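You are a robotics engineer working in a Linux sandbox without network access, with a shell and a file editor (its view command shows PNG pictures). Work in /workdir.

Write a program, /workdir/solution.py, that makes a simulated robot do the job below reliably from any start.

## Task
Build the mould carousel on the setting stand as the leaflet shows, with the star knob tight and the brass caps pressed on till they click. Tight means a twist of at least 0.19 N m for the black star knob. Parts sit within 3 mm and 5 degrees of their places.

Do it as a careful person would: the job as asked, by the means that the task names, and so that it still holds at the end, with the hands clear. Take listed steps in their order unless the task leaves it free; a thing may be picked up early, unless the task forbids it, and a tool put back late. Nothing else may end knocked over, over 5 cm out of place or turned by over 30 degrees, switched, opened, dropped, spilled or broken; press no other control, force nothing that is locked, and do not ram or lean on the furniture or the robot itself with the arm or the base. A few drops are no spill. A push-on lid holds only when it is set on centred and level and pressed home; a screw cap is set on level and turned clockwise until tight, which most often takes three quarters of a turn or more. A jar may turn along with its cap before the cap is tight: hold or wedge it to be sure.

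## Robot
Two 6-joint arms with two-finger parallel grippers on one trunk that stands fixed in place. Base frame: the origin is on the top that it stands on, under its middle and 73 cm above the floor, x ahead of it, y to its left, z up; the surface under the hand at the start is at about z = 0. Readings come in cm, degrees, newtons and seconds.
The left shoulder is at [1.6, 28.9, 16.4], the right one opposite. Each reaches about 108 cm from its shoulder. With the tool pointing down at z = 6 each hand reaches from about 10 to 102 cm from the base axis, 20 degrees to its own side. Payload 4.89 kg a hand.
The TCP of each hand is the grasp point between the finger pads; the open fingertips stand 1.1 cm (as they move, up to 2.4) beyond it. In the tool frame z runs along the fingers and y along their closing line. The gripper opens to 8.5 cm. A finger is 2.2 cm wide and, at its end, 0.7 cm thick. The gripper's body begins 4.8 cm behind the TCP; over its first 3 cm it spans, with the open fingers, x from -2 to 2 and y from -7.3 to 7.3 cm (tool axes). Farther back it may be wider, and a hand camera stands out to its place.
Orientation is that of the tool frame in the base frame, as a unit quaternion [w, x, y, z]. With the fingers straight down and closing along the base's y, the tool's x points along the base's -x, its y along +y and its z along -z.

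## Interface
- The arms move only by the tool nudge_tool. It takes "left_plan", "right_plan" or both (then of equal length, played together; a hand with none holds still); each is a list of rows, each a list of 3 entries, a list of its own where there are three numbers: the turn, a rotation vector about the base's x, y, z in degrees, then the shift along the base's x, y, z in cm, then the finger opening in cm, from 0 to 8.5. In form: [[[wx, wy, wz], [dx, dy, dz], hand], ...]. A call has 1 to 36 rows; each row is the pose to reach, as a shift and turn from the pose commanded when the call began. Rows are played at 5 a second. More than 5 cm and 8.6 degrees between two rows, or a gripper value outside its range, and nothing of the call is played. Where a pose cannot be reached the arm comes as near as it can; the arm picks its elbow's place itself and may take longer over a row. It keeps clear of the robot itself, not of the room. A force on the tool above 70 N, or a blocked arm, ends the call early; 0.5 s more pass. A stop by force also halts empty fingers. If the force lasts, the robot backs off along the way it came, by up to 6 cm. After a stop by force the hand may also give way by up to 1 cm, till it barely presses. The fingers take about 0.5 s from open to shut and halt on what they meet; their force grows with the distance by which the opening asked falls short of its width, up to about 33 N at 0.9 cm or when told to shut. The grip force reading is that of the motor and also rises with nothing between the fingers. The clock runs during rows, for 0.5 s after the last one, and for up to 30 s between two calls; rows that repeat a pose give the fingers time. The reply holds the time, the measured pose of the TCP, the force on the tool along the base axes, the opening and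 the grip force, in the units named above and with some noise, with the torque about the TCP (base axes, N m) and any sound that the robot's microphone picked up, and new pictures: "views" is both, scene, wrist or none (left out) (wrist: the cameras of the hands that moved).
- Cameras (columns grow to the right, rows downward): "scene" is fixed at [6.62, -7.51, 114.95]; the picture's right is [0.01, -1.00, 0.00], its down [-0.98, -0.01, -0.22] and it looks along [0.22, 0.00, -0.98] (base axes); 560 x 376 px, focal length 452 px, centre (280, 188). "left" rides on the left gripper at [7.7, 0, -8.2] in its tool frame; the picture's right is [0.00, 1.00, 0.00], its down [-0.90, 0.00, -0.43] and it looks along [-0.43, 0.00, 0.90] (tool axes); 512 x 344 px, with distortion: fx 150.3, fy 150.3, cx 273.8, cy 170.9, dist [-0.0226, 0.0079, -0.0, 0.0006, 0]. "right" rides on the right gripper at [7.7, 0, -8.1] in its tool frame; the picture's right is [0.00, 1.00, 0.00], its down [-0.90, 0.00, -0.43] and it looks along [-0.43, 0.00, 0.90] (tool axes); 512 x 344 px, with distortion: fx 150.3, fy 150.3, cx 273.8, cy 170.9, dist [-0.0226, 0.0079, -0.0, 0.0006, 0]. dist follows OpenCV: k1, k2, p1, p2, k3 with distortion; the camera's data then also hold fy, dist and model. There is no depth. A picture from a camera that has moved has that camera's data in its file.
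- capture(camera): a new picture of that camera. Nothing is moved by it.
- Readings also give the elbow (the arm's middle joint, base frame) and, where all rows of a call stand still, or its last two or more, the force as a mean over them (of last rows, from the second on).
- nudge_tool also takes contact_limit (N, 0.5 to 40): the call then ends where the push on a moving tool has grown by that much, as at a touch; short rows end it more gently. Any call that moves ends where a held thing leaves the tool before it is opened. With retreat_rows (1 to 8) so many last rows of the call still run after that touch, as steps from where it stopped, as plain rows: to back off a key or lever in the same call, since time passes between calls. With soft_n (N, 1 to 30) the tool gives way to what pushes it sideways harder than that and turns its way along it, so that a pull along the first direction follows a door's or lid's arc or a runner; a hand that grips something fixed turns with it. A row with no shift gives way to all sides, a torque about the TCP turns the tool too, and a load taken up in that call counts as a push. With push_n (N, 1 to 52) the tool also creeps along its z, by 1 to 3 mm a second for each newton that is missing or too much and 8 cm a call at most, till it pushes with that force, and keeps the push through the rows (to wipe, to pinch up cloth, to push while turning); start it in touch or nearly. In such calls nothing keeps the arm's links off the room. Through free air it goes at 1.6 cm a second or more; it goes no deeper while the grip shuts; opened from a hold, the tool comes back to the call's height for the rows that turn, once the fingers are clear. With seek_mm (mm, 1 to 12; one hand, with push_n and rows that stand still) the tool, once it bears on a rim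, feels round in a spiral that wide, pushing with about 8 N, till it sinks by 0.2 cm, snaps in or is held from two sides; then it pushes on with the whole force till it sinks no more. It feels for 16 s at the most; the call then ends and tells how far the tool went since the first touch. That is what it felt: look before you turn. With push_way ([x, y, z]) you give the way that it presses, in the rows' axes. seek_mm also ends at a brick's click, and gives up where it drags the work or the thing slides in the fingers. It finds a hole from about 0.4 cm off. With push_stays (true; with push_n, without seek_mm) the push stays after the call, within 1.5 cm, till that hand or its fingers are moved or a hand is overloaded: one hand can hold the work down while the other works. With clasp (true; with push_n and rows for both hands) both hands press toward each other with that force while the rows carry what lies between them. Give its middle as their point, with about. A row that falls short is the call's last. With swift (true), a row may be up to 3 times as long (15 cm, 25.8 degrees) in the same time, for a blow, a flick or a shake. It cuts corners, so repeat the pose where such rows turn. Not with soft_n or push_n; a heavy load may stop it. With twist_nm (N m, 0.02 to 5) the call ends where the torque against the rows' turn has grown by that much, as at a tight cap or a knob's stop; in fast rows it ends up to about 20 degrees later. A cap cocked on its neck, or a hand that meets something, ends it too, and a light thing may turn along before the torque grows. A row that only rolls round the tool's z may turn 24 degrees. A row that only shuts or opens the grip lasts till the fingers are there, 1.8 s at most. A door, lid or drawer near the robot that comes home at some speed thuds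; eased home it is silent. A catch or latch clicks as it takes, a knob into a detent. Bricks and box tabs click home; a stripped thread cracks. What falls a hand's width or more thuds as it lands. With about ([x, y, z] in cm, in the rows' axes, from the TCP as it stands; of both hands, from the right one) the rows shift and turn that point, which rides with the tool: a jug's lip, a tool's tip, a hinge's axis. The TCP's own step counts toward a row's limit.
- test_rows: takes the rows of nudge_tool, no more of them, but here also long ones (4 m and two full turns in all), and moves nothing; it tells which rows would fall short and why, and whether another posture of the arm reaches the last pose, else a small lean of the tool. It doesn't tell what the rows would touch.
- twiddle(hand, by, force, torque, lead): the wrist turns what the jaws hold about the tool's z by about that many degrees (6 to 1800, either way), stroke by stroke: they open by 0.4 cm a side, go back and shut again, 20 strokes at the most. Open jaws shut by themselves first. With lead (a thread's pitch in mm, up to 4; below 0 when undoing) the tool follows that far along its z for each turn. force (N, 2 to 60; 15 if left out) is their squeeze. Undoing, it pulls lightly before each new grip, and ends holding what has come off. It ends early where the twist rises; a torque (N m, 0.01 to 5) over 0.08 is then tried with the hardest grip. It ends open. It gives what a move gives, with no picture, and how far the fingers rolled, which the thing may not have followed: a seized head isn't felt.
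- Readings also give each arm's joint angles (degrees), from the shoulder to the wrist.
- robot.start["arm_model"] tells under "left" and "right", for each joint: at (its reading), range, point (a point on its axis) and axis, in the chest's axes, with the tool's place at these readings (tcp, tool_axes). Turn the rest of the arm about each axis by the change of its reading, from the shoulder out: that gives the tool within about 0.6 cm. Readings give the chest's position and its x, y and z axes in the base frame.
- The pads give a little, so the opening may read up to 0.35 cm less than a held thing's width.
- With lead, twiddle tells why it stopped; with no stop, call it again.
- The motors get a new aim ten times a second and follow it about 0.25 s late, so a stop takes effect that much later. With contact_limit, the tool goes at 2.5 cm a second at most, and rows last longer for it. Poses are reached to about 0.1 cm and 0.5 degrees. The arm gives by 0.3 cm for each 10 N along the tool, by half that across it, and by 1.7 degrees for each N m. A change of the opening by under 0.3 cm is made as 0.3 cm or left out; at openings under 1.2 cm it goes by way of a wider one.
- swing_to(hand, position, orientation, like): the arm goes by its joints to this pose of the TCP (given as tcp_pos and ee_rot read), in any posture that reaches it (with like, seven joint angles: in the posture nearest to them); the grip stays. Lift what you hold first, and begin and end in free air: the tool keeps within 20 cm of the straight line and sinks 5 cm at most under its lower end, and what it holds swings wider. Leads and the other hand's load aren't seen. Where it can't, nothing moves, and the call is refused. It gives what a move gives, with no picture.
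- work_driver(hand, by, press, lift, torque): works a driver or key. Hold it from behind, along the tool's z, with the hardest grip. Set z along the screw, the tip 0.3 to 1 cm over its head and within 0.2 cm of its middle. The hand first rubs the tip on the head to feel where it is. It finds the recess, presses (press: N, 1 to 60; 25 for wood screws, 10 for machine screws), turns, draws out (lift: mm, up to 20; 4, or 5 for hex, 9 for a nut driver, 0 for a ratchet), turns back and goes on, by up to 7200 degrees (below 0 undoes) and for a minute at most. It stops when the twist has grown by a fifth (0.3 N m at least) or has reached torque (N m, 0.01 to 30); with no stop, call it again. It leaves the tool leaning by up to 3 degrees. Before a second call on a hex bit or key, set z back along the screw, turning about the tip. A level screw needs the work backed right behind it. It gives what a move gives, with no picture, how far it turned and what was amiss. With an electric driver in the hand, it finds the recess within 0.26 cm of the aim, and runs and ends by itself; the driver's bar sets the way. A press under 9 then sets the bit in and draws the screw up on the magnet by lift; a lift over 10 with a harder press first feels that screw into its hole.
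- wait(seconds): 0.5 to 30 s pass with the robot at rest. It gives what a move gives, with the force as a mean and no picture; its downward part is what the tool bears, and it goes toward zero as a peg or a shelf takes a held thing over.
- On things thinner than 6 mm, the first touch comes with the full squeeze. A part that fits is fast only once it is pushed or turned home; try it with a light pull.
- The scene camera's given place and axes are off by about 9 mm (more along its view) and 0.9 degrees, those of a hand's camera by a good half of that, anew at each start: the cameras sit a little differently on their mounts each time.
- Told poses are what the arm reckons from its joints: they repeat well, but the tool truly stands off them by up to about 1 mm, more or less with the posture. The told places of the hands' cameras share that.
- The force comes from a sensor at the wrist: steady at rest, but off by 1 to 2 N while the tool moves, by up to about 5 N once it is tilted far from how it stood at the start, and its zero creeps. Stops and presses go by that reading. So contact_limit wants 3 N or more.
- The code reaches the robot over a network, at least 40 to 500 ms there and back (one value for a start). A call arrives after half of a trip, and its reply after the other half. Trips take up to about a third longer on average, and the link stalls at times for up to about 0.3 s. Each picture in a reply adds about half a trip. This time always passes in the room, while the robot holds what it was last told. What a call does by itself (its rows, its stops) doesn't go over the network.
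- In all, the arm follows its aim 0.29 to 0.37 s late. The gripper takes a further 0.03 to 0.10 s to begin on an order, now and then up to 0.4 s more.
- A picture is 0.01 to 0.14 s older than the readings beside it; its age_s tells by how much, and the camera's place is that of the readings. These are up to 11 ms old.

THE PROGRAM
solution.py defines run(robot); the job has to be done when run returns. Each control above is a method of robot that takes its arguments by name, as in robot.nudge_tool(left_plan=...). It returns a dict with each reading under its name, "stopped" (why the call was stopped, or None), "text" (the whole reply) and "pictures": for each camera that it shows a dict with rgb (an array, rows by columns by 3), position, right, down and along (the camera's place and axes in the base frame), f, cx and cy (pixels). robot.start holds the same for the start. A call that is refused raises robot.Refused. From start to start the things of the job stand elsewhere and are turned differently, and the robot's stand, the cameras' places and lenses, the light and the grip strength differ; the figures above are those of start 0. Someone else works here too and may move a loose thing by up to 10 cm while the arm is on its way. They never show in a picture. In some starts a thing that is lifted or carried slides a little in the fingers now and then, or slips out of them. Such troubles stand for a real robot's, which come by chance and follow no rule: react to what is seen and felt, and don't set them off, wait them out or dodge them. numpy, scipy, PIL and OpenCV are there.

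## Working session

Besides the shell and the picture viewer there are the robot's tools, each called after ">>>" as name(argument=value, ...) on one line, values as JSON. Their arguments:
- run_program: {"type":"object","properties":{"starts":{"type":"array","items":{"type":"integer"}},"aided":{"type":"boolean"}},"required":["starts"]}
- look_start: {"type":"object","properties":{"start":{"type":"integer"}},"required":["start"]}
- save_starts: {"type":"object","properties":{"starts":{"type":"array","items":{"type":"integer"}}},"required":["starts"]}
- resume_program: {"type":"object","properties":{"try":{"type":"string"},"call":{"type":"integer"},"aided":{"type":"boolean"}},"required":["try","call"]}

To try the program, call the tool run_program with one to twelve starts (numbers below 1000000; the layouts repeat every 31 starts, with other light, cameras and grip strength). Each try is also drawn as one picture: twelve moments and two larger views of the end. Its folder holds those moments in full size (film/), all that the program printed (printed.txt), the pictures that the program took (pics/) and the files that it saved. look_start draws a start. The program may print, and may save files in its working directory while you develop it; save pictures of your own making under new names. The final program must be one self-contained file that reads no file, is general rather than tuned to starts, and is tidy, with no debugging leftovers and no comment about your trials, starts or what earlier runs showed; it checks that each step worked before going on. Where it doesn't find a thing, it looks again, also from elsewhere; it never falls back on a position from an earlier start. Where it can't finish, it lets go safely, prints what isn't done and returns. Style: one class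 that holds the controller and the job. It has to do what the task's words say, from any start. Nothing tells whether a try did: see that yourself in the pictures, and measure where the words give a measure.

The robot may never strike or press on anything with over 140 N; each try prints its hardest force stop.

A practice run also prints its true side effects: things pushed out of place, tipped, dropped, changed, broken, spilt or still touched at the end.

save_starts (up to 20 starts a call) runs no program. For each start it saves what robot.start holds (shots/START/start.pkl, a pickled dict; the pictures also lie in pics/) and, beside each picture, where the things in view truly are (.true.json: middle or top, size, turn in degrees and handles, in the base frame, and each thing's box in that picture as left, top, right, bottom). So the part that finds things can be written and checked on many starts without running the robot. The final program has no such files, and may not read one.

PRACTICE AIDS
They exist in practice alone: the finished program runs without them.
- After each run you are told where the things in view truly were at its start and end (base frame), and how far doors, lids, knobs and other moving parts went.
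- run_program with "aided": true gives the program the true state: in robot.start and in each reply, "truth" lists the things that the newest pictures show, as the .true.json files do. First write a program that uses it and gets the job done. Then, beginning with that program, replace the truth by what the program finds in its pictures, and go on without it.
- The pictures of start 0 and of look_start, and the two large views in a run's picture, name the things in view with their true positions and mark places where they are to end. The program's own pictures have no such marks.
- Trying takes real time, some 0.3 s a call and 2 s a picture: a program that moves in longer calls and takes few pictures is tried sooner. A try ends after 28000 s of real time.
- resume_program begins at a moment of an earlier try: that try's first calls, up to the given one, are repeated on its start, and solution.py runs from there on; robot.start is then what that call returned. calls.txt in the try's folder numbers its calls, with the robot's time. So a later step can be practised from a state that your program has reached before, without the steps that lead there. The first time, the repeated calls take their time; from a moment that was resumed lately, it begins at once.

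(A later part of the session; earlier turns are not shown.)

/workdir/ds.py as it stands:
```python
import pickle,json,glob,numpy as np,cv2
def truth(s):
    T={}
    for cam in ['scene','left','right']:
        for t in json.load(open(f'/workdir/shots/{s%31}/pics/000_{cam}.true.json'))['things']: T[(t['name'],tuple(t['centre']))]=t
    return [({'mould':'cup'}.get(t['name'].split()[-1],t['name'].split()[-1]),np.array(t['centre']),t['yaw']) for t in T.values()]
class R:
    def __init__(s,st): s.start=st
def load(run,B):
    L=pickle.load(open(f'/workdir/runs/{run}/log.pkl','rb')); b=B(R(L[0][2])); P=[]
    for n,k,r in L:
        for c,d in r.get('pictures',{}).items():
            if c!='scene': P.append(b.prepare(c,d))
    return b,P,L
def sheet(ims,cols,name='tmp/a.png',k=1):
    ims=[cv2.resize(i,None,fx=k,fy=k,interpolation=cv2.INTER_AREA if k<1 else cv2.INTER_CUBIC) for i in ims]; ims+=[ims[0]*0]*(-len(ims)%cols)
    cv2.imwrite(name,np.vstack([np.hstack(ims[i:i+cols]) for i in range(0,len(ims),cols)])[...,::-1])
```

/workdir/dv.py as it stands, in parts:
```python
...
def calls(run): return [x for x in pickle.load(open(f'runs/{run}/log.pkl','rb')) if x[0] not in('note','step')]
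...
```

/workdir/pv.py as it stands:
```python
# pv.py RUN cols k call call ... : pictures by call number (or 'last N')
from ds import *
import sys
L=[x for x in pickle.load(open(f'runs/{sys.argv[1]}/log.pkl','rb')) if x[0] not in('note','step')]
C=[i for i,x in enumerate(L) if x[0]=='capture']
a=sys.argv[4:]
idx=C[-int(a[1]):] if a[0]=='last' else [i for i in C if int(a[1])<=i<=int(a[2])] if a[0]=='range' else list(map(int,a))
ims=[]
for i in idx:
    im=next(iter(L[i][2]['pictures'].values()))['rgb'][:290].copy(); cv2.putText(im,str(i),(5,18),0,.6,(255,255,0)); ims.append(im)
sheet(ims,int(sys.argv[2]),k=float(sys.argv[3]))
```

>>> run_program(starts=[83,84,85,63,64,65,66,67,68,69,70,71])

```text
start 83: the program ran to its end; ended at 1327 s after 586 calls; force stops 0; side effects: none; picture: runs/025_start83/film.png
truly, at the start (base frame, cm): bronze thrust collar middle [51.0, 26.4, 0.5], turned 88.0 degrees; carousel plate middle [24.7, 14.7, 3.5], turned 178.0 degrees; red spacer sleeve middle [44.3, -13.4, 1.5], turned -61.0 degrees; clamp washer middle [55.3, 19.4, 0.4], turned -177.0 degrees; blue seat ring middle [36.5, -30.6, 0.5], turned 126.0 degrees; nylon cup mould middle [31.7, -43.2, 2.3], turned -91.0 degrees; blue seat ring middle [44.8, -22.6, 0.5], turned 98.0 degrees; nylon cup mould middle [15.6, -51.3, 2.3], turned 178.0 degrees; blue seat ring middle [48.1, -42.8, 0.5], turned 38.0 degrees; nylon cup mould middle [40.0, -40.3, 2.3], turned -74.0 degrees; blue seat ring middle [16.8, -23.3, 0.5], turned -168.0 degrees; nylon cup mould middle [24.7, -28.1, 2.3], turned -100.0 degrees; blue seat ring middle [19.0, -41.0, 0.5], turned -93.0 degrees; nylon cup mould middle [28.0, -35.7, 2.3], turned -65.0 degrees; brass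 mould cap middle [43.6, -5.4, 0.7], turned 59.0 degrees; brass mould cap middle [35.1, -3.2, 0.7], turned 28.0 degrees
truly, at the end (base frame, cm): carousel plate middle [35.7, -11.0, 8.5], turned 127.0 degrees; red spacer sleeve middle [35.8, -11.0, 10.1], turned 60.0 degrees; clamp washer middle [35.7, -11.0, 12.0], turned 144.0 degrees; blue seat ring middle [37.9, -17.2, 6.1], turned -163.0 degrees; nylon cup mould middle [30.3, -7.2, 8.8], turned -83.0 degrees; blue seat ring middle [37.7, -4.7, 6.1], turned 23.0 degrees; nylon cup mould middle [30.5, -15.0, 8.8], turned -57.0 degrees; blue seat ring middle [42.4, -10.8, 6.1], turned 101.0 degrees; nylon cup mould middle [37.6, -4.6, 8.8], turned -90.0 degrees; blue seat ring middle [30.3, -7.2, 6.1], turned 5.0 degrees; nylon cup mould middle [37.9, -17.2, 8.8], turned -93.0 degrees; blue seat ring middle [30.5, -15.0, 6.1], turned -17.0 degrees; nylon cup mould middle [42.4, -10.8, 8.8], turned -44.0 degrees; brass mould cap middle [42.3, -10.8, 11.8], turned -176.0 degrees; brass mould cap middle [37.6, -4.6, 11.8], turned 85.0 degrees; brass mould cap middle [37.9, -17.2, 11.8], turned 175.0 degrees
The carousel is built: the knob is tight and all five caps are pressed on.

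start 84: the program ran to its end; ended at 1418 s after 595 calls; force stops 0; side effects: none; picture: runs/025_start84/film.png
truly, at the start (base frame, cm): bronze thrust collar middle [48.4, 6.8, 0.5], turned -12.0 degrees; carousel plate middle [38.9, 25.4, 3.5], turned -79.0 degrees; red spacer sleeve middle [57.8, 20.2, 1.5], turned -7.0 degrees; clamp washer middle [57.5, 39.4, 0.4], turned -88.0 degrees; blue seat ring middle [22.7, -8.1, 0.5], turned 106.0 degrees; nylon cup mould middle [41.3, 8.2, 2.3], turned 172.0 degrees; blue seat ring middle [59.8, -37.0, 0.5], turned -87.0 degrees; nylon cup mould middle [46.1, -4.3, 2.3], turned -49.0 degrees; blue seat ring middle [37.1, -18.1, 0.5], turned 98.0 degrees; nylon cup mould middle [35.5, -36.9, 2.3], turned -121.0 degrees; blue seat ring middle [45.1, -32.7, 0.5], turned 173.0 degrees; nylon cup mould middle [9.5, -26.2, 2.3], turned 76.0 degrees; blue seat ring middle [54.9, -47.2, 0.5], turned -32.0 degrees; nylon cup mould middle [36.2, -48.9, 2.3], turned -157.0 degrees; brass mould cap middle [42.8, -24.1, 0.7], turned -77.0 degrees; brass mould cap middle [23.7, -41.2, 0.7], turned 9.0 degrees
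truly, at the end (base frame, cm): carousel plate middle [35.7, -1.0, 8.5], turned -163.0 degrees; red spacer sleeve middle [35.8, -1.0, 10.1], turned -31.0 degrees; clamp washer middle [35.7, -1.0, 12.0], turned -166.0 degrees; blue seat ring middle [37.9, 5.2, 6.1], turned 37.0 degrees; nylon cup mould middle [37.6, -7.3, 8.8], turned -177.0 degrees; blue seat ring middle [30.5, 3.0, 6.1], turned -111.0 degrees; nylon cup mould middle [42.3, -1.1, 8.8], turned -64.0 degrees; blue seat ring middle [37.6, -7.3, 6.1], turned 112.0 degrees; nylon cup mould middle [37.9, 5.2, 8.8], turned -137.0 degrees; blue seat ring middle [42.4, -1.1, 6.1], turned -173.0 degrees; nylon cup mould middle [30.3, -4.7, 8.8], turned 74.0 degrees; blue seat ring middle [30.3, -4.7, 6.1], turned 9.0 degrees; nylon cup mould middle [30.5, 3.0, 8.8], turned -121.0 degrees; brass mould cap middle [42.3, -1.1, 11.8], turned -38.0 degrees; brass mould cap middle [30.5, 3.0, 11.8], turned 45.0 degrees; brass mould cap middle [37.6, -7.3, 11.8], turned 63.0 degrees
The carousel is built: the knob is tight and all five caps are pressed on.

start 85: the program ran to its end; ended at 1235 s after 545 calls; force stops 0; side effects: none; picture: runs/025_start85/film.png
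truly, at the start (base frame, cm): bronze thrust collar middle [44.3, -31.2, 0.5], turned -128.0 degrees; carousel plate middle [32.7, -13.3, 3.5], turned -83.0 degrees; red spacer sleeve middle [49.8, -8.7, 1.5], turned 149.0 degrees; clamp washer middle [57.6, -7.9, 0.4], turned 19.0 degrees; blue seat ring middle [25.8, -33.6, 0.5], turned -158.0 degrees; nylon cup mould middle [15.6, -70.8, 2.3], turned 11.0 degrees; blue seat ring middle [17.0, -58.0, 0.5], turned -123.0 degrees; nylon cup mould middle [45.4, -49.1, 2.3], turned 157.0 degrees; blue seat ring middle [49.0, -71.7, 0.5], turned 54.0 degrees; nylon cup mould middle [29.1, -51.8, 2.3], turned -178.0 degrees; blue seat ring middle [28.1, -76.2, 0.5], turned -63.0 degrees; nylon cup mould middle [17.7, -81.5, 2.3], turned -69.0 degrees; blue seat ring middle [57.6, -74.8, 0.5], turned -16.0 degrees; nylon cup mould middle [36.0, -79.8, 2.3], turned -74.0 degrees; brass mould cap middle [43.7, -81.4, 0.7], turned -118.0 degrees; brass mould cap middle [14.3, -51.0, 0.7], turned 54.0 degrees
truly, at the end (base frame, cm): carousel plate middle [35.7, -41.0, 8.5], turned -160.0 degrees; red spacer sleeve middle [35.8, -41.0, 10.1], turned 91.0 degrees; clamp washer middle [35.7, -41.0, 12.0], turned -20.0 degrees; blue seat ring middle [30.3, -37.3, 6.1], turned -101.0 degrees; nylon cup mould middle [37.6, -34.7, 8.8], turned 151.0 degrees; blue seat ring middle [30.5, -45.1, 6.1], turned -35.0 degrees; nylon cup mould middle [42.4, -40.7, 8.8], turned 149.0 degrees; blue seat ring middle [37.6, -34.6, 6.1], turned 132.0 degrees; nylon cup mould middle [30.6, -45.1, 8.8], turned -103.0 degrees; blue seat ring middle [42.4, -40.8, 6.1], turned 60.0 degrees; nylon cup mould middle [38.0, -47.2, 8.8], turned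 -16.0 degrees; blue seat ring middle [38.0, -47.2, 6.1], turned 9.0 degrees; nylon cup mould middle [30.3, -37.3, 8.8], turned -21.0 degrees; brass mould cap middle [38.0, -47.2, 11.8], turned -94.0 degrees; brass mould cap middle [30.5, -45.0, 11.8], turned 76.0 degrees; brass mould cap middle [30.3, -37.3, 11.8], turned -37.0 degrees
The carousel is built: the knob is tight and all five caps are pressed on.

start 63: the program ran to its end; ended at 1288 s after 572 calls; force stops 0; side effects: none; picture: runs/025_start63/film.png
truly, at the start (base frame, cm): bronze thrust collar middle [55.9, 34.8, 0.5], turned -41.0 degrees; carousel plate middle [20.3, 19.4, 3.5], turned 45.0 degrees; red spacer sleeve middle [45.3, 6.0, 1.5], turned 112.0 degrees; clamp washer middle [44.7, 30.7, 0.4], turned -179.0 degrees; blue seat ring middle [11.2, -16.7, 0.5], turned 61.0 degrees; nylon cup mould middle [30.7, -13.0, 2.3], turned -117.0 degrees; blue seat ring middle [22.8, 0.1, 0.5], turned -74.0 degrees; nylon cup mould middle [36.1, -28.5, 2.3], turned -53.0 degrees; blue seat ring middle [25.5, -34.8, 0.5], turned -87.0 degrees; nylon cup mould middle [21.5, -11.6, 2.3], turned 16.0 degrees; blue seat ring middle [49.9, -39.3, 0.5], turned -177.0 degrees; nylon cup mould middle [43.6, -27.4, 2.3], turned 10.0 degrees; blue seat ring middle [18.3, -32.5, 0.5], turned 88.0 degrees; nylon cup mould middle [38.3, -45.3, 2.3], turned 179.0 degrees; brass mould cap middle [55.4, -43.3, 0.7], turned 90.0 degrees; brass mould cap middle [59.8, -22.4, 0.7], turned -176.0 degrees
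truly, at the end (base frame, cm): carousel plate middle [35.7, -1.0, 8.5], turned -19.0 degrees; red spacer sleeve middle [35.7, -1.0, 10.1], turned 84.0 degrees; clamp washer middle [35.7, -1.0, 12.0], turned 158.0 degrees; blue seat ring middle [30.3, -4.7, 6.1], turned -42.0 degrees; nylon cup mould middle [38.0, 5.3, 8.8], turned -115.0 degrees; blue seat ring middle [42.3, -1.1, 6.1], turned -70.0 degrees; nylon cup mould middle [37.6, -7.3, 8.8], turned 19.0 degrees; nylon cup mould middle [30.5, 3.1, 8.8], turned 28.0 degrees; blue seat ring middle [37.9, 5.2, 6.1], turned -159.0 degrees; nylon cup mould middle [42.3, -1.2, 8.8], turned 45.0 degrees; blue seat ring middle [30.5, 3.1, 6.1], turned -152.0 degrees; nylon cup mould middle [30.3, -4.7, 8.8], turned -123.0 degrees; brass mould cap middle [30.3, -4.7, 11.8], turned -172.0 degrees; brass mould cap middle [30.5, 3.0, 11.8], turned 126.0 degrees; brass mould cap middle [37.6, -7.3, 11.8], turned -14.0 degrees; brass mould cap middle [37.9, 5.3, 11.8], turned 50.0 degrees
The carousel is built: the knob is tight and all five caps are pressed on.

start 64: the program ran to its end; ended at 1271 s after 562 calls; force stops 0; side effects: none; picture: runs/025_start64/film.png
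truly, at the start (base frame, cm): bronze thrust collar middle [43.6, -10.8, 0.5], turned 162.0 degrees; carousel plate middle [31.9, 25.3, 3.5], turned -101.0 degrees; red spacer sleeve middle [46.4, 31.4, 1.5], turned 105.0 degrees; clamp washer middle [46.5, 6.2, 0.4], turned -175.0 degrees; blue seat ring middle [44.1, -41.4, 0.5], turned -154.0 degrees; nylon cup mould middle [24.4, 7.9, 2.3], turned 116.0 degrees; blue seat ring middle [32.9, -17.2, 0.5], turned -21.0 degrees; nylon cup mould middle [29.2, -40.9, 2.3], turned -136.0 degrees; blue seat ring middle [15.2, -27.7, 0.5], turned -17.0 degrees; nylon cup mould middle [48.4, -30.9, 2.3], turned 114.0 degrees; blue seat ring middle [23.4, -9.4, 0.5], turned 159.0 degrees; nylon cup mould middle [40.9, -29.0, 2.3], turned -89.0 degrees; blue seat ring middle [31.0, -25.6, 0.5], turned -179.0 degrees; nylon cup mould middle [29.7, -32.7, 2.3], turned -178.0 degrees; brass mould cap middle [25.9, 0.7, 0.7], turned -74.0 degrees; brass mould cap middle [53.6, -39.6, 0.7], turned 127.0 degrees
truly, at the end (base frame, cm): carousel plate middle [35.7, -0.9, 8.5], turned -87.0 degrees; red spacer sleeve middle [35.7, -1.0, 10.1], turned 97.0 degrees; clamp washer middle [35.7, -1.0, 12.0], turned 174.0 degrees; blue seat ring middle [30.5, -5.1, 6.1], turned -74.0 degrees; nylon cup mould middle [37.4, 5.5, 8.8], turned 94.0 degrees; blue seat ring middle [37.4, 5.4, 6.1], turned -16.0 degrees; nylon cup mould middle [30.2, 2.7, 8.8], turned -120.0 degrees; blue seat ring middle [38.0, -7.1, 6.1], turned 146.0 degrees; nylon cup mould middle [30.6, -5.1, 8.8], turned 161.0 degrees; blue seat ring middle [42.3, -0.6, 6.1], turned 162.0 degrees; nylon cup mould middle [38.0, -7.1, 8.8], turned -73.0 degrees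; blue seat ring middle [30.1, 2.7, 6.1], turned 136.0 degrees; nylon cup mould middle [42.3, -0.6, 8.8], turned -148.0 degrees; brass mould cap middle [30.2, 2.7, 11.8], turned -140.0 degrees; brass mould cap middle [30.6, -5.1, 11.8], turned -165.0 degrees; brass mould cap middle [42.3, -0.6, 11.8], turned -82.0 degrees
The carousel is built: the knob is tight and all five caps are pressed on.

start 65: the program ran to its end; ended at 1237 s after 553 calls; force stops 0; side effects: none; picture: runs/025_start65/film.png
truly, at the start (base frame, cm): bronze thrust collar middle [48.9, 29.2, 0.5], turned -73.0 degrees; carousel plate middle [23.1, 18.4, 3.5], turned -81.0 degrees; red spacer sleeve middle [57.6, 27.5, 1.5], turned 53.0 degrees; clamp washer middle [41.1, 21.6, 0.4], turned 40.0 degrees; blue seat ring middle [6.4, -10.1, 0.5], turned -93.0 degrees; nylon cup mould middle [46.9, 3.9, 2.3], turned -79.0 degrees; blue seat ring middle [25.5, -36.5, 0.5], turned -154.0 degrees; nylon cup mould middle [30.6, -45.7, 2.3], turned 149.0 degrees; blue seat ring middle [18.1, 2.6, 0.5], turned 19.0 degrees; nylon cup mould middle [21.1, -44.7, 2.3], turned -80.0 degrees; blue seat ring middle [42.6, -15.1, 0.5], turned 102.0 degrees; nylon cup mould middle [45.4, -27.3, 2.3], turned -30.0 degrees; blue seat ring middle [54.0, -41.9, 0.5], turned 69.0 degrees; nylon cup mould middle [36.8, -35.7, 2.3], turned 165.0 degrees; brass mould cap middle [45.5, -5.9, 0.7], turned 113.0 degrees; brass mould cap middle [50.7, -34.0, 0.7], turned 55.0 degrees
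truly, at the end (base frame, cm): carousel plate middle [35.7, -0.9, 8.5], turned -89.0 degrees; red spacer sleeve middle [35.7, -1.0, 10.1], turned 45.0 degrees; clamp washer middle [35.7, -1.0, 12.0], turned 30.0 degrees; blue seat ring middle [37.8, -7.2, 6.1], turned -98.0 degrees; nylon cup mould middle [37.6, 5.4, 8.8], turned -63.0 degrees; blue seat ring middle [37.6, 5.4, 6.1], turned -162.0 degrees; nylon cup mould middle [30.5, -4.9, 8.8], turned -150.0 degrees; blue seat ring middle [30.3, 2.9, 6.1], turned 119.0 degrees; nylon cup mould middle [37.9, -7.2, 8.8], turned 31.0 degrees; blue seat ring middle [42.3, -0.8, 6.1], turned 71.0 degrees; nylon cup mould middle [42.3, -0.8, 8.8], turned 8.0 degrees; blue seat ring middle [30.4, -4.9, 6.1], turned 144.0 degrees; nylon cup mould middle [30.3, 2.9, 8.8], turned -179.0 degrees; brass mould cap middle [37.9, -7.2, 11.8], turned -27.0 degrees; brass mould cap middle [30.4, -4.9, 11.8], turned 103.0 degrees; brass mould cap middle [37.6, 5.4, 11.8], turned -10.0 degrees
The carousel is built: the knob is tight and all five caps are pressed on.

start 66: the program ran to its end; ended at 1306 s after 592 calls; force stops 0; side effects: none; picture: runs/025_start66/film.png
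truly, at the start (base frame, cm): bronze thrust collar middle [49.2, 24.6, 0.5], turned -58.0 degrees; carousel plate middle [30.5, 17.0, 3.5], turned 169.0 degrees; red spacer sleeve middle [25.1, 32.1, 1.5], turned -103.0 degrees; clamp washer middle [46.1, 15.2, 0.4], turned 173.0 degrees; blue seat ring middle [20.4, -37.8, 0.5], turned 93.0 degrees; nylon cup mould middle [36.7, -11.8, 2.3], turned 127.0 degrees; blue seat ring middle [59.1, -39.1, 0.5], turned -79.0 degrees; nylon cup mould middle [54.0, -28.8, 2.3], turned 176.0 degrees; blue seat ring middle [11.7, -11.6, 0.5], turned 71.0 degrees; nylon cup mould middle [45.8, -9.2, 2.3], turned 91.0 degrees; blue seat ring middle [28.4, -20.9, 0.5], turned -163.0 degrees; nylon cup mould middle [31.5, -46.4, 2.3], turned -36.0 degrees; blue seat ring middle [38.1, -33.4, 0.5], turned 5.0 degrees; nylon cup mould middle [39.1, -48.2, 2.3], turned 93.0 degrees; brass mould cap middle [30.6, -10.0, 0.7], turned -91.0 degrees; brass mould cap middle [29.2, -29.7, 0.7], turned 121.0 degrees
truly, at the end (base frame, cm): carousel plate middle [35.7, -1.0, 8.5], turned 125.0 degrees; red spacer sleeve middle [35.7, -1.0, 10.1], turned -124.0 degrees; clamp washer middle [35.7, -1.0, 12.0], turned 171.0 degrees; blue seat ring middle [37.9, 5.2, 6.1], turned 177.0 degrees; nylon cup mould middle [42.4, -1.1, 8.8], turned 142.0 degrees; blue seat ring middle [30.3, -4.7, 6.1], turned 21.0 degrees; nylon cup mould middle [37.7, -7.3, 8.8], turned -109.0 degrees; blue seat ring middle [30.5, 3.0, 6.1], turned -117.0 degrees; nylon cup mould middle [37.9, 5.3, 8.8], turned 103.0 degrees; blue seat ring middle [37.7, -7.3, 6.1], turned -105.0 degrees; nylon cup mould middle [30.5, 3.0, 8.8], turned -12.0 degrees;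 blue seat ring middle [42.4, -1.1, 6.1], turned 66.0 degrees; nylon cup mould middle [30.3, -4.8, 8.8], turned 155.0 degrees; brass mould cap middle [30.5, 3.0, 11.8], turned 156.0 degrees; brass mould cap middle [42.3, -1.1, 11.8], turned 144.0 degrees; brass mould cap middle [37.9, 5.3, 11.8], turned 157.0 degrees
The carousel is built: the knob is tight and all five caps are pressed on.

start 67: the program ran to its end; ended at 1312 s after 503 calls; force stops 0; side effects: none; picture: runs/025_start67/film.png
truly, at the start (base frame, cm): bronze thrust collar middle [48.6, 29.7, 0.5], turned -69.0 degrees; carousel plate middle [33.8, 19.0, 3.5], turned -180.0 degrees; red spacer sleeve middle [49.3, -6.9, 1.5], turned -85.0 degrees; clamp washer middle [59.6, 21.6, 0.4], turned 2.0 degrees; blue seat ring middle [27.2, 4.3, 0.5], turned 2.0 degrees; nylon cup mould middle [27.9, -24.0, 2.3], turned -20.0 degrees; blue seat ring middle [26.5, -6.7, 0.5], turned -123.0 degrees; nylon cup mould middle [16.6, -50.2, 2.3], turned -25.0 degrees; blue seat ring middle [26.9, -43.5, 0.5], turned 31.0 degrees; nylon cup mould middle [42.1, -24.2, 2.3], turned -82.0 degrees; blue seat ring middle [29.8, -54.1, 0.5], turned -62.0 degrees; nylon cup mould middle [20.0, -31.2, 2.3], turned -35.0 degrees; blue seat ring middle [30.4, -16.1, 0.5], turned -175.0 degrees; nylon cup mould middle [49.9, -36.9, 2.3], turned -116.0 degrees; brass mould cap middle [20.9, -14.5, 0.7], turned -172.0 degrees; brass mould cap middle [46.3, -16.0, 0.7], turned 78.0 degrees
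truly, at the end (base frame, cm): carousel plate middle [35.7, -6.0, 8.5], turned 123.0 degrees; blue seat ring middle [37.5, -12.4, 6.1], turned -10.0 degrees; nylon cup mould middle [37.5, -12.4, 8.8], turned -4.0 degrees; blue seat ring middle [30.6, -1.9, 6.1], turned 114.0 degrees; nylon cup mould middle [16.6, -50.2, 2.3], turned -25.0 degrees; blue seat ring middle [38.1, 0.1, 6.1], turned 34.0 degrees; nylon cup mould middle [42.3, -6.4, 8.8], turned -75.0 degrees; blue seat ring middle [30.2, -9.6, 6.1], turned -86.0 degrees; nylon cup mould middle [30.6, -1.9, 8.8], turned 85.0 degrees; blue seat ring middle [42.4, -6.3, 6.1], turned 116.0 degrees; nylon cup mould middle [38.1, 0.2, 8.8], turned -66.0 degrees; brass mould cap middle [20.9, -14.5, 0.7], turned -172.0 degrees; brass mould cap middle [46.3, -16.0, 0.7], turned 78.0 degrees; brass mould cap middle [58.8, -38.3, 0.7], turned 117.0 degrees; brass mould cap middle [40.4, -36.4, 0.7], turned 111.0 degrees; black star knob middle [35.7, -6.0, 14.0], turned -48.0 degrees
Stopped: the fingers did not close on the cup. Not fitted: 1 x cup, 5 x cap

start 68: the program ran to its end; ended at 1174 s after 507 calls; force stops 0; side effects: none; picture: runs/025_start68/film.png
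truly, at the start (base frame, cm): bronze thrust collar middle [35.4, -15.1, 0.5], turned -80.0 degrees; carousel plate middle [17.6, -17.8, 3.5], turned 119.0 degrees; red spacer sleeve middle [46.9, -0.8, 1.5], turned 169.0 degrees; clamp washer middle [37.4, 3.6, 0.4], turned 126.0 degrees; blue seat ring middle [23.1, -37.3, 0.5], turned -114.0 degrees; nylon cup mould middle [14.8, -58.9, 2.3], turned -68.0 degrees; blue seat ring middle [17.4, -47.9, 0.5], turned -64.0 degrees; nylon cup mould middle [55.3, -61.6, 2.3], turned 106.0 degrees; blue seat ring middle [31.6, -65.4, 0.5], turned -151.0 degrees; nylon cup mould middle [45.8, -65.0, 2.3], turned 68.0 degrees; blue seat ring middle [34.7, -56.2, 0.5], turned -24.0 degrees; nylon cup mould middle [15.6, -75.2, 2.3], turned -50.0 degrees; blue seat ring middle [26.7, -75.2, 0.5], turned -21.0 degrees; nylon cup mould middle [47.9, -74.0, 2.3], turned 180.0 degrees; brass mould cap middle [45.1, -53.2, 0.7], turned 176.0 degrees; brass mould cap middle [39.9, -21.1, 0.7], turned 49.0 degrees
truly, at the end (base frame, cm): carousel plate middle [35.7, -31.0, 8.5], turned -160.0 degrees; red spacer sleeve middle [35.7, -31.0, 10.1], turned 119.0 degrees; clamp washer middle [35.7, -31.0, 12.0], turned 62.0 degrees; blue seat ring middle [37.9, -37.2, 6.1], turned -23.0 degrees; nylon cup mould middle [42.3, -30.7, 8.8], turned 4.0 degrees; blue seat ring middle [42.3, -30.8, 6.1], turned 11.0 degrees; nylon cup mould middle [30.2, -27.3, 8.8], turned 139.0 degrees; blue seat ring middle [30.2, -27.3, 6.1], turned -104.0 degrees; nylon cup mould middle [37.5, -24.7, 8.8], turned 153.0 degrees; blue seat ring middle [30.5, -35.0, 6.1], turned 28.0 degrees; nylon cup mould middle [30.5, -35.1, 8.8], turned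 43.0 degrees; blue seat ring middle [37.5, -24.7, 6.1], turned 86.0 degrees; nylon cup mould middle [38.0, -37.2, 8.8], turned -171.0 degrees; brass mould cap middle [30.2, -27.3, 11.8], turned -153.0 degrees; brass mould cap middle [37.5, -24.6, 11.8], turned 166.0 degrees; brass mould cap middle [30.5, -35.1, 11.8], turned -174.0 degrees
The carousel is built: the knob is tight and all five caps are pressed on.

start 69: the program ran to its end; ended at 1103 s after 521 calls; force stops 0; side effects: none; picture: runs/025_start69/film.png
truly, at the start (base frame, cm): bronze thrust collar middle [45.0, -6.0, 0.5], turned 88.0 degrees; carousel plate middle [21.1, 23.9, 3.5], turned -101.0 degrees; red spacer sleeve middle [43.0, 9.7, 1.5], turned 107.0 degrees; clamp washer middle [54.4, 23.7, 0.4], turned -84.0 degrees; blue seat ring middle [28.4, -13.2, 0.5], turned -170.0 degrees; nylon cup mould middle [39.6, -18.1, 2.3], turned -76.0 degrees; blue seat ring middle [33.3, -28.1, 0.5], turned 23.0 degrees; nylon cup mould middle [65.0, -41.8, 2.3], turned 75.0 degrees; blue seat ring middle [36.9, -48.0, 0.5], turned -6.0 degrees; nylon cup mould middle [42.3, -32.1, 2.3], turned 106.0 degrees; blue seat ring middle [20.0, -39.8, 0.5], turned -106.0 degrees; nylon cup mould middle [16.4, -13.7, 2.3], turned -4.0 degrees; blue seat ring middle [23.1, -28.2, 0.5], turned -77.0 degrees; nylon cup mould middle [63.3, -29.2, 2.3], turned 166.0 degrees; brass mould cap middle [49.0, -32.4, 0.7], turned 133.0 degrees; brass mould cap middle [53.6, -44.4, 0.7], turned -38.0 degrees
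truly, at the end (base frame, cm): carousel plate middle [35.7, -1.0, 8.5], turned -160.0 degrees; red spacer sleeve middle [35.7, -1.0, 10.1], turned 131.0 degrees; clamp washer middle [35.7, -1.0, 12.0], turned -135.0 degrees; blue seat ring middle [38.1, -7.2, 6.1], turned -129.0 degrees; nylon cup mould middle [38.0, -7.2, 8.8], turned -75.0 degrees; blue seat ring middle [42.3, -0.7, 6.1], turned 70.0 degrees; nylon cup mould middle [30.6, -5.1, 8.8], turned 159.0 degrees; blue seat ring middle [30.6, -5.1, 6.1], turned -44.0 degrees; nylon cup mould middle [42.3, -0.7, 8.8], turned 129.0 degrees; blue seat ring middle [30.2, 2.7, 6.1], turned 1.0 degrees; nylon cup mould middle [37.5, 5.4, 8.8], turned 12.0 degrees; blue seat ring middle [37.5, 5.4, 6.1], turned -81.0 degrees; nylon cup mould middle [30.2, 2.7, 8.8], turned 107.0 degrees; brass mould cap middle [42.3, -0.7, 11.8], turned 171.0 degrees; brass mould cap middle [30.2, 2.7, 11.8], turned -24.0 degrees; brass mould cap middle [38.0, -7.2, 11.8], turned -22.0 degrees
The carousel is built: the knob is tight and all five caps are pressed on.

start 70: the program ran to its end; ended at 1418 s after 576 calls; force stops 0; side effects: none; picture: runs/025_start70/film.png
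truly, at the start (base frame, cm): bronze thrust collar middle [50.0, 10.8, 0.5], turned -63.0 degrees; carousel plate middle [21.6, 16.7, 3.5], turned -156.0 degrees; red spacer sleeve middle [44.4, -4.8, 1.5], turned -126.0 degrees; clamp washer middle [48.9, 28.1, 0.4], turned -87.0 degrees; blue seat ring middle [26.6, -3.3, 0.5], turned -59.0 degrees; nylon cup mould middle [12.7, -25.6, 2.3], turned 78.0 degrees; blue seat ring middle [13.0, -1.9, 0.5], turned -113.0 degrees; nylon cup mould middle [19.1, -38.3, 2.3], turned 138.0 degrees; blue seat ring middle [35.2, -45.2, 0.5], turned -95.0 degrees; nylon cup mould middle [41.2, -31.5, 2.3], turned 72.0 degrees; blue seat ring middle [31.3, -30.0, 0.5], turned -63.0 degrees; nylon cup mould middle [61.2, -29.1, 2.3], turned 94.0 degrees; blue seat ring middle [26.7, -11.8, 0.5], turned 110.0 degrees; nylon cup mould middle [53.6, -38.4, 2.3], turned -124.0 degrees; brass mould cap middle [26.2, -40.1, 0.7], turned 120.0 degrees; brass mould cap middle [43.5, -42.0, 0.7], turned 71.0 degrees
truly, at the end (base frame, cm): carousel plate middle [35.7, -1.0, 8.5], turned -160.0 degrees; blue seat ring middle [30.2, 2.7, 6.1], turned 37.0 degrees; nylon cup mould middle [38.0, -7.1, 8.8], turned 151.0 degrees; blue seat ring middle [38.0, -7.2, 6.1], turned 31.0 degrees; nylon cup mould middle [30.5, -5.1, 8.8], turned -53.0 degrees; blue seat ring middle [30.5, -5.0, 6.1], turned -28.0 degrees; nylon cup mould middle [42.3, -0.7, 8.8], turned 98.0 degrees; blue seat ring middle [42.3, -0.7, 6.1], turned -17.0 degrees; nylon cup mould middle [37.5, 5.4, 8.8], turned 83.0 degrees; blue seat ring middle [37.5, 5.4, 6.1], turned 111.0 degrees; nylon cup mould middle [30.2, 2.7, 8.8], turned -73.0 degrees; brass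 mould cap middle [37.5, 5.4, 11.8], turned 108.0 degrees; brass mould cap middle [38.0, -7.1, 11.8], turned 89.0 degrees; brass mould cap middle [30.5, -5.1, 11.8], turned -80.0 degrees; brass mould cap middle [30.2, 2.7, 11.8], turned 157.0 degrees; brass mould cap middle [42.3, -0.7, 11.8], turned 100.0 degrees
The carousel is built: the knob is tight and all five caps are pressed on.

start 71: the program ran to its end; ended at 1916 s after 688 calls; force stops 0; side effects: none; picture: runs/025_start71/film.png
truly, at the start (base frame, cm): bronze thrust collar middle [48.3, -9.1, 0.5], turned -121.0 degrees; carousel plate middle [32.3, 22.4, 3.5], turned -10.0 degrees; red spacer sleeve middle [31.0, 7.3, 1.5], turned 89.0 degrees; clamp washer middle [63.5, 27.9, 0.4], turned 116.0 degrees; blue seat ring middle [23.3, 6.3, 0.5], turned 148.0 degrees; nylon cup mould middle [15.1, -2.9, 2.3], turned 33.0 degrees; blue seat ring middle [16.1, -28.7, 0.5], turned 127.0 degrees; nylon cup mould middle [16.5, -15.1, 2.3], turned -108.0 degrees; blue seat ring middle [29.6, -34.9, 0.5], turned 64.0 degrees; nylon cup mould middle [34.8, -26.1, 2.3], turned -129.0 degrees; blue seat ring middle [34.4, -16.4, 0.5], turned -95.0 degrees; nylon cup mould middle [29.2, -46.8, 2.3], turned 121.0 degrees; blue seat ring middle [40.0, -40.5, 0.5], turned -14.0 degrees; nylon cup mould middle [51.4, -37.1, 2.3], turned 3.0 degrees; brass mould cap middle [44.0, -30.8, 0.7], turned -105.0 degrees; brass mould cap middle [58.2, -38.9, 0.7], turned -120.0 degrees
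truly, at the end (base frame, cm): carousel plate middle [35.7, -1.0, 8.5], turned -19.0 degrees; red spacer sleeve middle [35.7, -0.9, 10.1], turned -150.0 degrees; clamp washer middle [35.7, -1.0, 12.0], turned 162.0 degrees; blue seat ring middle [37.9, 5.2, 6.1], turned 119.0 degrees; nylon cup mould middle [37.6, -7.3, 8.8], turned 144.0 degrees; blue seat ring middle [37.6, -7.2, 6.1], turned -79.0 degrees; nylon cup mould middle [30.3, -4.7, 8.8], turned 50.0 degrees; blue seat ring middle [30.5, 3.0, 6.1], turned 85.0 degrees; nylon cup mould middle [42.3, -1.1, 8.8], turned -110.0 degrees; blue seat ring middle [42.3, -1.1, 6.1], turned -96.0 degrees; nylon cup mould middle [30.5, 3.0, 8.8], turned 141.0 degrees; blue seat ring middle [30.3, -4.7, 6.1], turned 50.0 degrees; nylon cup mould middle [37.9, 5.3, 8.8], turned -9.0 degrees; brass mould cap middle [37.9, 5.3, 11.8], turned -120.0 degrees; brass mould cap middle [30.5, 3.0, 11.8], turned -59.0 degrees; brass mould cap middle [37.6, -7.3, 11.8], turned -157.0 degrees
The carousel is built: the knob is tight and all five caps are pressed on.
```

```bash
cd /workdir && python3 sm.py 025; cat lg.py
```

```text
025_start63 step 20 calls 572 seeks 7 slips 
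   PRINT The carousel is built: the knob is tight and all five caps are pressed on.
025_start64 step 20 calls 562 seeks 7 slips 
   PRINT The carousel is built: the knob is tight and all five caps are pressed on.
025_start65 step 20 calls 553 seeks 6 slips 
  step19: #513 cap moved; #513 shove 34,-11,0; #520 shove 31,-10,0;
   PRINT The carousel is built: the knob is tight and all five caps are pressed on.
025_start66 step 20 calls 592 seeks 4 slips 
  step1: #94 DROP;
  step15: #490 cap does not click;
   PRINT The carousel is built: the knob is tight and all five caps are pressed on.
025_start67 step 14 calls 503 seeks 4 slips 
  step12: #379 DROP;
  step14: #428 SHORT; #431 fingers did not close on cup; #435 SHORT; #438 fingers did not close on cup; #443 SHORT; #446 fingers did not close on cup; #450 SHORT; #453 fingers did not close on cup; #458 SHORT; #461 fingers did not close on cup; #468 SHORT; #471 fingers did not close on cup; #476 SHORT; #479 fingers did not close on cup; #484 SHORT; #487 fingers did not close on cup; #492 SHORT; #495 fingers did not close on cup; #499 SHORT; #502 fingers did not close on cup;
   PRINT Stopped: the fingers did not close on the cup. Not fitted: 1 x cup, 5 x cap
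025_start68 step 20 calls 507 seeks 3 slips 
  step1: #88 knob moved;
   PRINT The carousel is built: the knob is tight and all five caps are pressed on.
025_start69 step 20 calls 521 seeks 5 slips 
   PRINT The carousel is built: the knob is tight and all five caps are pressed on.
025_start70 step 20 calls 576 seeks 3 slips 
   PRINT The carousel is built: the knob is tight and all five caps are pressed on.
025_start71 step 20 calls 688 seeks 7 slips ring#278:0.3 ring#316:0.3 
  step3: #130 DROP;
  step11: #373 fingers did not close on cup; #375 cup moved;
  step15: #521 DROP;
  step19: #625 no loose cap;
   PRINT The carousel is built: the knob is tight and all five caps are pressed on.
025_start83 step 20 calls 586 seeks 5 slips 
  step1: #81 fingers did not close on cap; #83 cap moved;
   PRINT The carousel is built: the knob is tight and all five caps are pressed on.
025_start84 step 20 calls 595 seeks 6 slips plate#111:0.6 knob#180:0.3 
  step9: #339 DROP;
  step13: #431 DROP;
   PRINT The carousel is built: the knob is tight and all five caps are pressed on.
025_start85 step 20 calls 545 seeks 5 slips 
   PRINT The carousel is built: the knob is tight and all five caps are pressed on.
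import pickle,sys,numpy as np,re
np.set_printoptions(precision=2,suppress=True,linewidth=200)
L=pickle.load(open(f'runs/{sys.argv[1]}/log.pkl','rb')); mode=sys.argv[2] if len(sys.argv)>2 else 'n'
lo,hi=(map(int,sys.argv[3].split(':')) if len(sys.argv)>3 else (0,9999)); c=0
for n,k,r in L:
    if n not in('note','step','start'): c+=1
    if not lo<=c<=hi: continue
    if n in('note','step'): print(' ',n[0],*[round(float(x),2) if isinstance(x,(float,np.floating)) else x for x in k])
    elif n not in('start','capture'):
        h='left' if 'left_plan' in k or k.get('hand')=='left' else 'right'
        opt={a:v for a,v in k.items() if not a.endswith('plan') and a not in('views','hand')}
        txt=' '.join(l for l in r['text'].split('\n') if not re.match(r'(hardest|left_|right_|time|chest|(left|right) joints allow)',l))
        if mode=='a' or (mode=='o' and (opt or r['stopped'])) or (r['stopped'] and not opt):
            print(c,f"{r['time']:.0f}s",h[0],n[:4],len(k.get(h+'_plan',[])),opt,np.array(r[h+'_tcp_pos']),np.array(r[h+'_ft_force']).round(1),np.array(r[h+'_torque']),r[h+'_gripper_width'],re.sub(r"stopped in row|\(\w+ hand\)|; the commanded.*|by as much as was asked|the \w+ tool went since the first|, or is held from two sides","",txt)[:200])
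```

```bash
cd /workdir && python3 lg.py 025_start67 a 415:447; python3 - <<'EOF'
from dv import *
L=calls('025_start67')
for i in (427,428,429): print(i,L[i][0],L[i][2]['text'][:1200],'\n')
EOF
python3 pv.py 025_start67 3 1 426 427 433 434 441 442
```

```text
415 1108s l nudg 3 {} [30.47 -2.08 19.01] [ 0.8 -1.6 -0.4] [ 0.23  0.16 -0.02] 4.09 
  n slip cup 0.08 [ 0.1  -0.    4.49] -0.06
  n aim [0.06 0.03 5.  ] -1.24
417 1110s l nudg 2 {} [30.6  -1.87 17.29] [ 0.6 -1.9 -0.2] [ 0.27  0.12 -0.01] 4.09 
418 1112s l nudg 2 {} [30.57 -1.97 17.28] [ 0.8 -1.3 -0.5] [ 0.19  0.15 -0.02] 4.09 
419 1113s l nudg 2 {} [30.58 -1.9  17.33] [ 1.  -1.  -0.1] [ 0.15  0.17 -0.01] 4.09 
420 1114s l nudg 2 {} [30.58 -1.9  17.3 ] [ 1.  -1.3 -0.1] [ 0.19  0.18 -0.02] 4.09 
421 1120s l nudg 26 {'contact_limit': 5} [30.57 -1.96 11.02] [ 0.1 -0.7  3.8] [ 0.11  0.04 -0.02] 4.09 
  n down [ 0.01 -0.05  0.03]
422 1122s l nudg 2 {} [30.59 -1.93 10.85] [-0.3 -0.8  0.2] [ 0.11 -0.01 -0.02] 5.31 
423 1124s l nudg 5 {} [30.53 -1.88 18.84] [ 0.6 -0.9 -0.2] [ 0.14  0.13 -0.04] 5.31 
  n seen cup left
  s 14 ('cup', 4) 424
425 1130s l nudg 18 {} [ 16.96 -49.78  10.43] [-0.9 -0.1 -0.4] [-0.06  0.01  0.01] 5.71 
427 1132s l nudg 2 {} [ 17.07 -49.89  10.45] [-1.1  0.3 -0.1] [-0.08 -0.03  0.04] 5.71 
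428 1135s l nudg 24 {'contact_limit': 5} [ 17.09 -49.93   8.01] [-1.  -0.5 -0.2] [-0.01 -0.02 -0.02] 5.71 left hand out of reach, approached as far as the arm can: row 12 (row 12: the arm would meet the robot's body; short by 0.6 cm and 0.0 degrees)
429 1137s l nudg 2 {} [ 17.09 -49.93   7.99] [-1.  -0.6 -0.1] [ 0.01 -0.03 -0.03] 2.81 
430 1138s l nudg 2 {} [ 17.09 -49.93   7.99] [-1.1 -0.3 -0.2] [-0.02 -0.02 -0.01] 5.71 
431 1140s l nudg 3 {} [ 17.08 -49.89  13.89] [-0.9  0.  -0.9] [-0.09  0.05 -0.01] 5.71 
  n SETBACK the fingers did not close on the cup
432 1146s l nudg 21 {} [ 21.97 -46.56  12.86] [-1.2 -0.9 -0.7] [ 0.01  0.01 -0.05] 5.71 
433 1148s l nudg 7 {} [ 17.1  -49.84  10.52] [-1.6  0.1 -0.6] [-0.07 -0.05  0.06] 5.71 
435 1152s l nudg 24 {'contact_limit': 5} [ 17.13 -49.85   8.38] [-0.9 -0.6  0. ] [ 0.02 -0.04 -0.04] 5.71 left hand out of reach, approached as far as the arm can: row 11 (row 11: the arm would meet the robot's body; short by 0.6 cm and 0.0 degrees)
436 1154s l nudg 2 {} [ 17.13 -49.85   8.39] [-0.9 -0.6 -0.2] [ 0.02 -0.02 -0.04] 2.81 
437 1155s l nudg 2 {} [ 17.13 -49.85   8.4 ] [-0.9 -0.5  0.2] [ 0.02 -0.05 -0.03] 5.71 
438 1157s l nudg 3 {} [ 17.01 -49.84  14.24] [-1.4  0.  -0.5] [-0.07 -0.03  0.02] 5.71 
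  n SETBACK the fingers did not close on the cup
439 1162s l nudg 21 {} [ 21.25 -50.3   11.08] [-1.3  0.  -0.6] [-0.06 -0.01  0.03] 5.71 
440 1165s l nudg 7 {} [ 17.01 -49.77  10.52] [-1.5 -0.1 -0.7] [-0.06 -0.04  0.02] 5.71 
442 1167s l nudg 2 {} [ 17.46 -49.63  10.41] [-1.2  0.1 -0.1] [-0.05 -0.05  0.03] 5.71 
443 1170s l nudg 24 {'contact_limit': 5} [ 17.51 -49.62   7.66] [-1.5 -0.9  0.2] [ 0.07 -0.11 -0.03] 5.71 left hand out of reach, approached as far as the arm can: row 12 (row 12: the arm would meet the robot's body; short by 0.4 cm and 0.0 degrees)
444 1172s l nudg 2 {} [ 17.51 -49.62   7.66] [-1.5 -1.   0.3] [ 0.08 -0.12 -0.04] 2.81 
445 1174s l nudg 2 {} [ 17.5  -49.62   7.65] [-1.4 -1.   0.3] [ 0.08 -0.11 -0.04] 5.71 
446 1175s l nudg 3 {} [ 17.52 -49.63  13.57] [-1.4 -0.2 -1. ] [-0.06  0.02 -0.01] 5.71 
  n SETBACK the fingers did not close on the cup
447 1181s l nudg 20 {} [ 20.4  -48.57  14.86] [-1.2  0.4 -0.8] [-0.12  0.    0.05] 5.71 
427 nudge_tool time: 1131.7
left_tcp_pos: [17.07, -49.89, 10.45]
left_ee_rot: [0.098, 0.892, 0.24, -0.369]
left_ft_force: [-1.1, 0.3, -0.1]
left_torque: [-0.08, -0.03, 0.04]
left_gripper_width: 5.71
left_grip_force: 0.0
left_joint angles: [63.9, 63.4, 0.0, 39.1, 106.4, 45.2, -84.4]
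left_elbow: [22.09, 7.61, 35.41]
right_tcp_pos: [13.49, -28.55, 68.4]
right_ee_rot: [0.0, 0.001, 1.0, 0.0]
right_ft_force: [0.9, 0.4, -0.7]
right_torque: [-0.06, 0.16, 0.01]
right_gripper_width: 5.37
right_grip_force: 0.2
right_joint angles: [0.2, -22.0, 0.0, 42.1, 20.1, 90.0, 0.3]
right_elbow: [-9.89, -41.29, 55.82]
left joints allow a turn about the tool's z of: [90.0, -260.0]
chest position: [0.0, -0.01, 16.42]
chest axes: [[1.0, 0.0, 0.0], [0.0, 1.0, 0.0], [0.0, 0.0, 1.0]] 

428 nudge_tool time: 1135.1
left_tcp_pos: [17.09, -49.93, 8.01]
left_ee_rot: [0.098, 0.892, 0.24, -0.369]
left_ft_force: [-1.0, -0.5, -0.2]
left_torque: [-0.01, -0.02, -0.02]
left_gripper_width: 5.71
left_grip_force: 0.0
left_joint angles: [63.9, 64.7, 0.0, 40.3, 108.8, 45.2, -84.4]
left_elbow: [22.3, 7.2, 34.6]
left hand out of reach, approached as far as the arm can: row 12 (row 12: the arm would meet the robot's body; short by 0.6 cm and 0.0 degrees)
right_tcp_pos: [13.49, -28.55, 68.4]
right_ee_rot: [0.0, 0.001, 1.0, 0.0]
right_ft_force: [1.1, 0.2, -0.3]
right_torque: [-0.03, 0.19, 0.01]
right_gripper_width: 5.37
right_grip_force: 0.0
right_joint angles: [0.2, -22.0, 0.0, 42.1, 20.1, 90.0, 0.3]
right_elbow: [-9.89, -41.29, 55.82]
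left joints allow a turn about the tool's z of: [0.0, -160.0]
chest position: [0.0, -0.01, 16.42]
chest axes: [[1.0, 0.0, 0.0], [0.0, 1.0, 0.0], [0.0, 0.0, 1.0]] 

429 nudge_tool time: 1136.7
left_tcp_pos: [17.09, -49.93, 7.99]
left_ee_rot: [0.098, 0.892, 0.24, -0.369]
left_ft_force: [-1.0, -0.6, -0.1]
left_mean force: [-1.01, -0.46, -0.23]
left_torque: [0.01, -0.03, -0.03]
left_gripper_width: 2.81
left_grip_force: 0.1
left_joint angles: [63.9, 64.7, 0.0, 40.3, 108.8, 45.2, -84.4]
left_elbow: [22.3, 7.2, 34.6]
right_tcp_pos: [13.49, -28.55, 68.4]
right_ee_rot: [0.0, 0.001, 1.0, 0.0]
right_ft_force: [0.7, 0.6, -0.7]
right_mean force: [0.85, 0.52, -0.56]
right_torque: [-0.09, 0.13, 0.01]
right_gripper_width: 5.37
right_grip_force: 0.0
right_joint angles: [0.2, -22.0, 0.0, 42.1, 20.1, 90.0, 0.3]
right_elbow: [-9.89, -41.29, 55.82]
left joints allow a turn about the tool's z of: [90.0, -260.0]
chest position: [0.0, -0.01, 16.42]
chest axes: [[1.0, 0.0, 0.0], [0.0, 1.0, 0.0], [0.0, 0.0, 1.0]] 
Traceback (most recent call last):
  File "/workdir/pv.py", line 10, in <module>
    im=next(iter(L[i][2]['pictures'].values()))['rgb'][:290].copy(); cv2.putText(im,str(i),(5,18),0,.6,(255,255,0)); ims.append(im)
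       ~~~~^^^^^^^^^^^^^^^^^^^^^^^^^^^^^^^^^^^^
StopIteration
```

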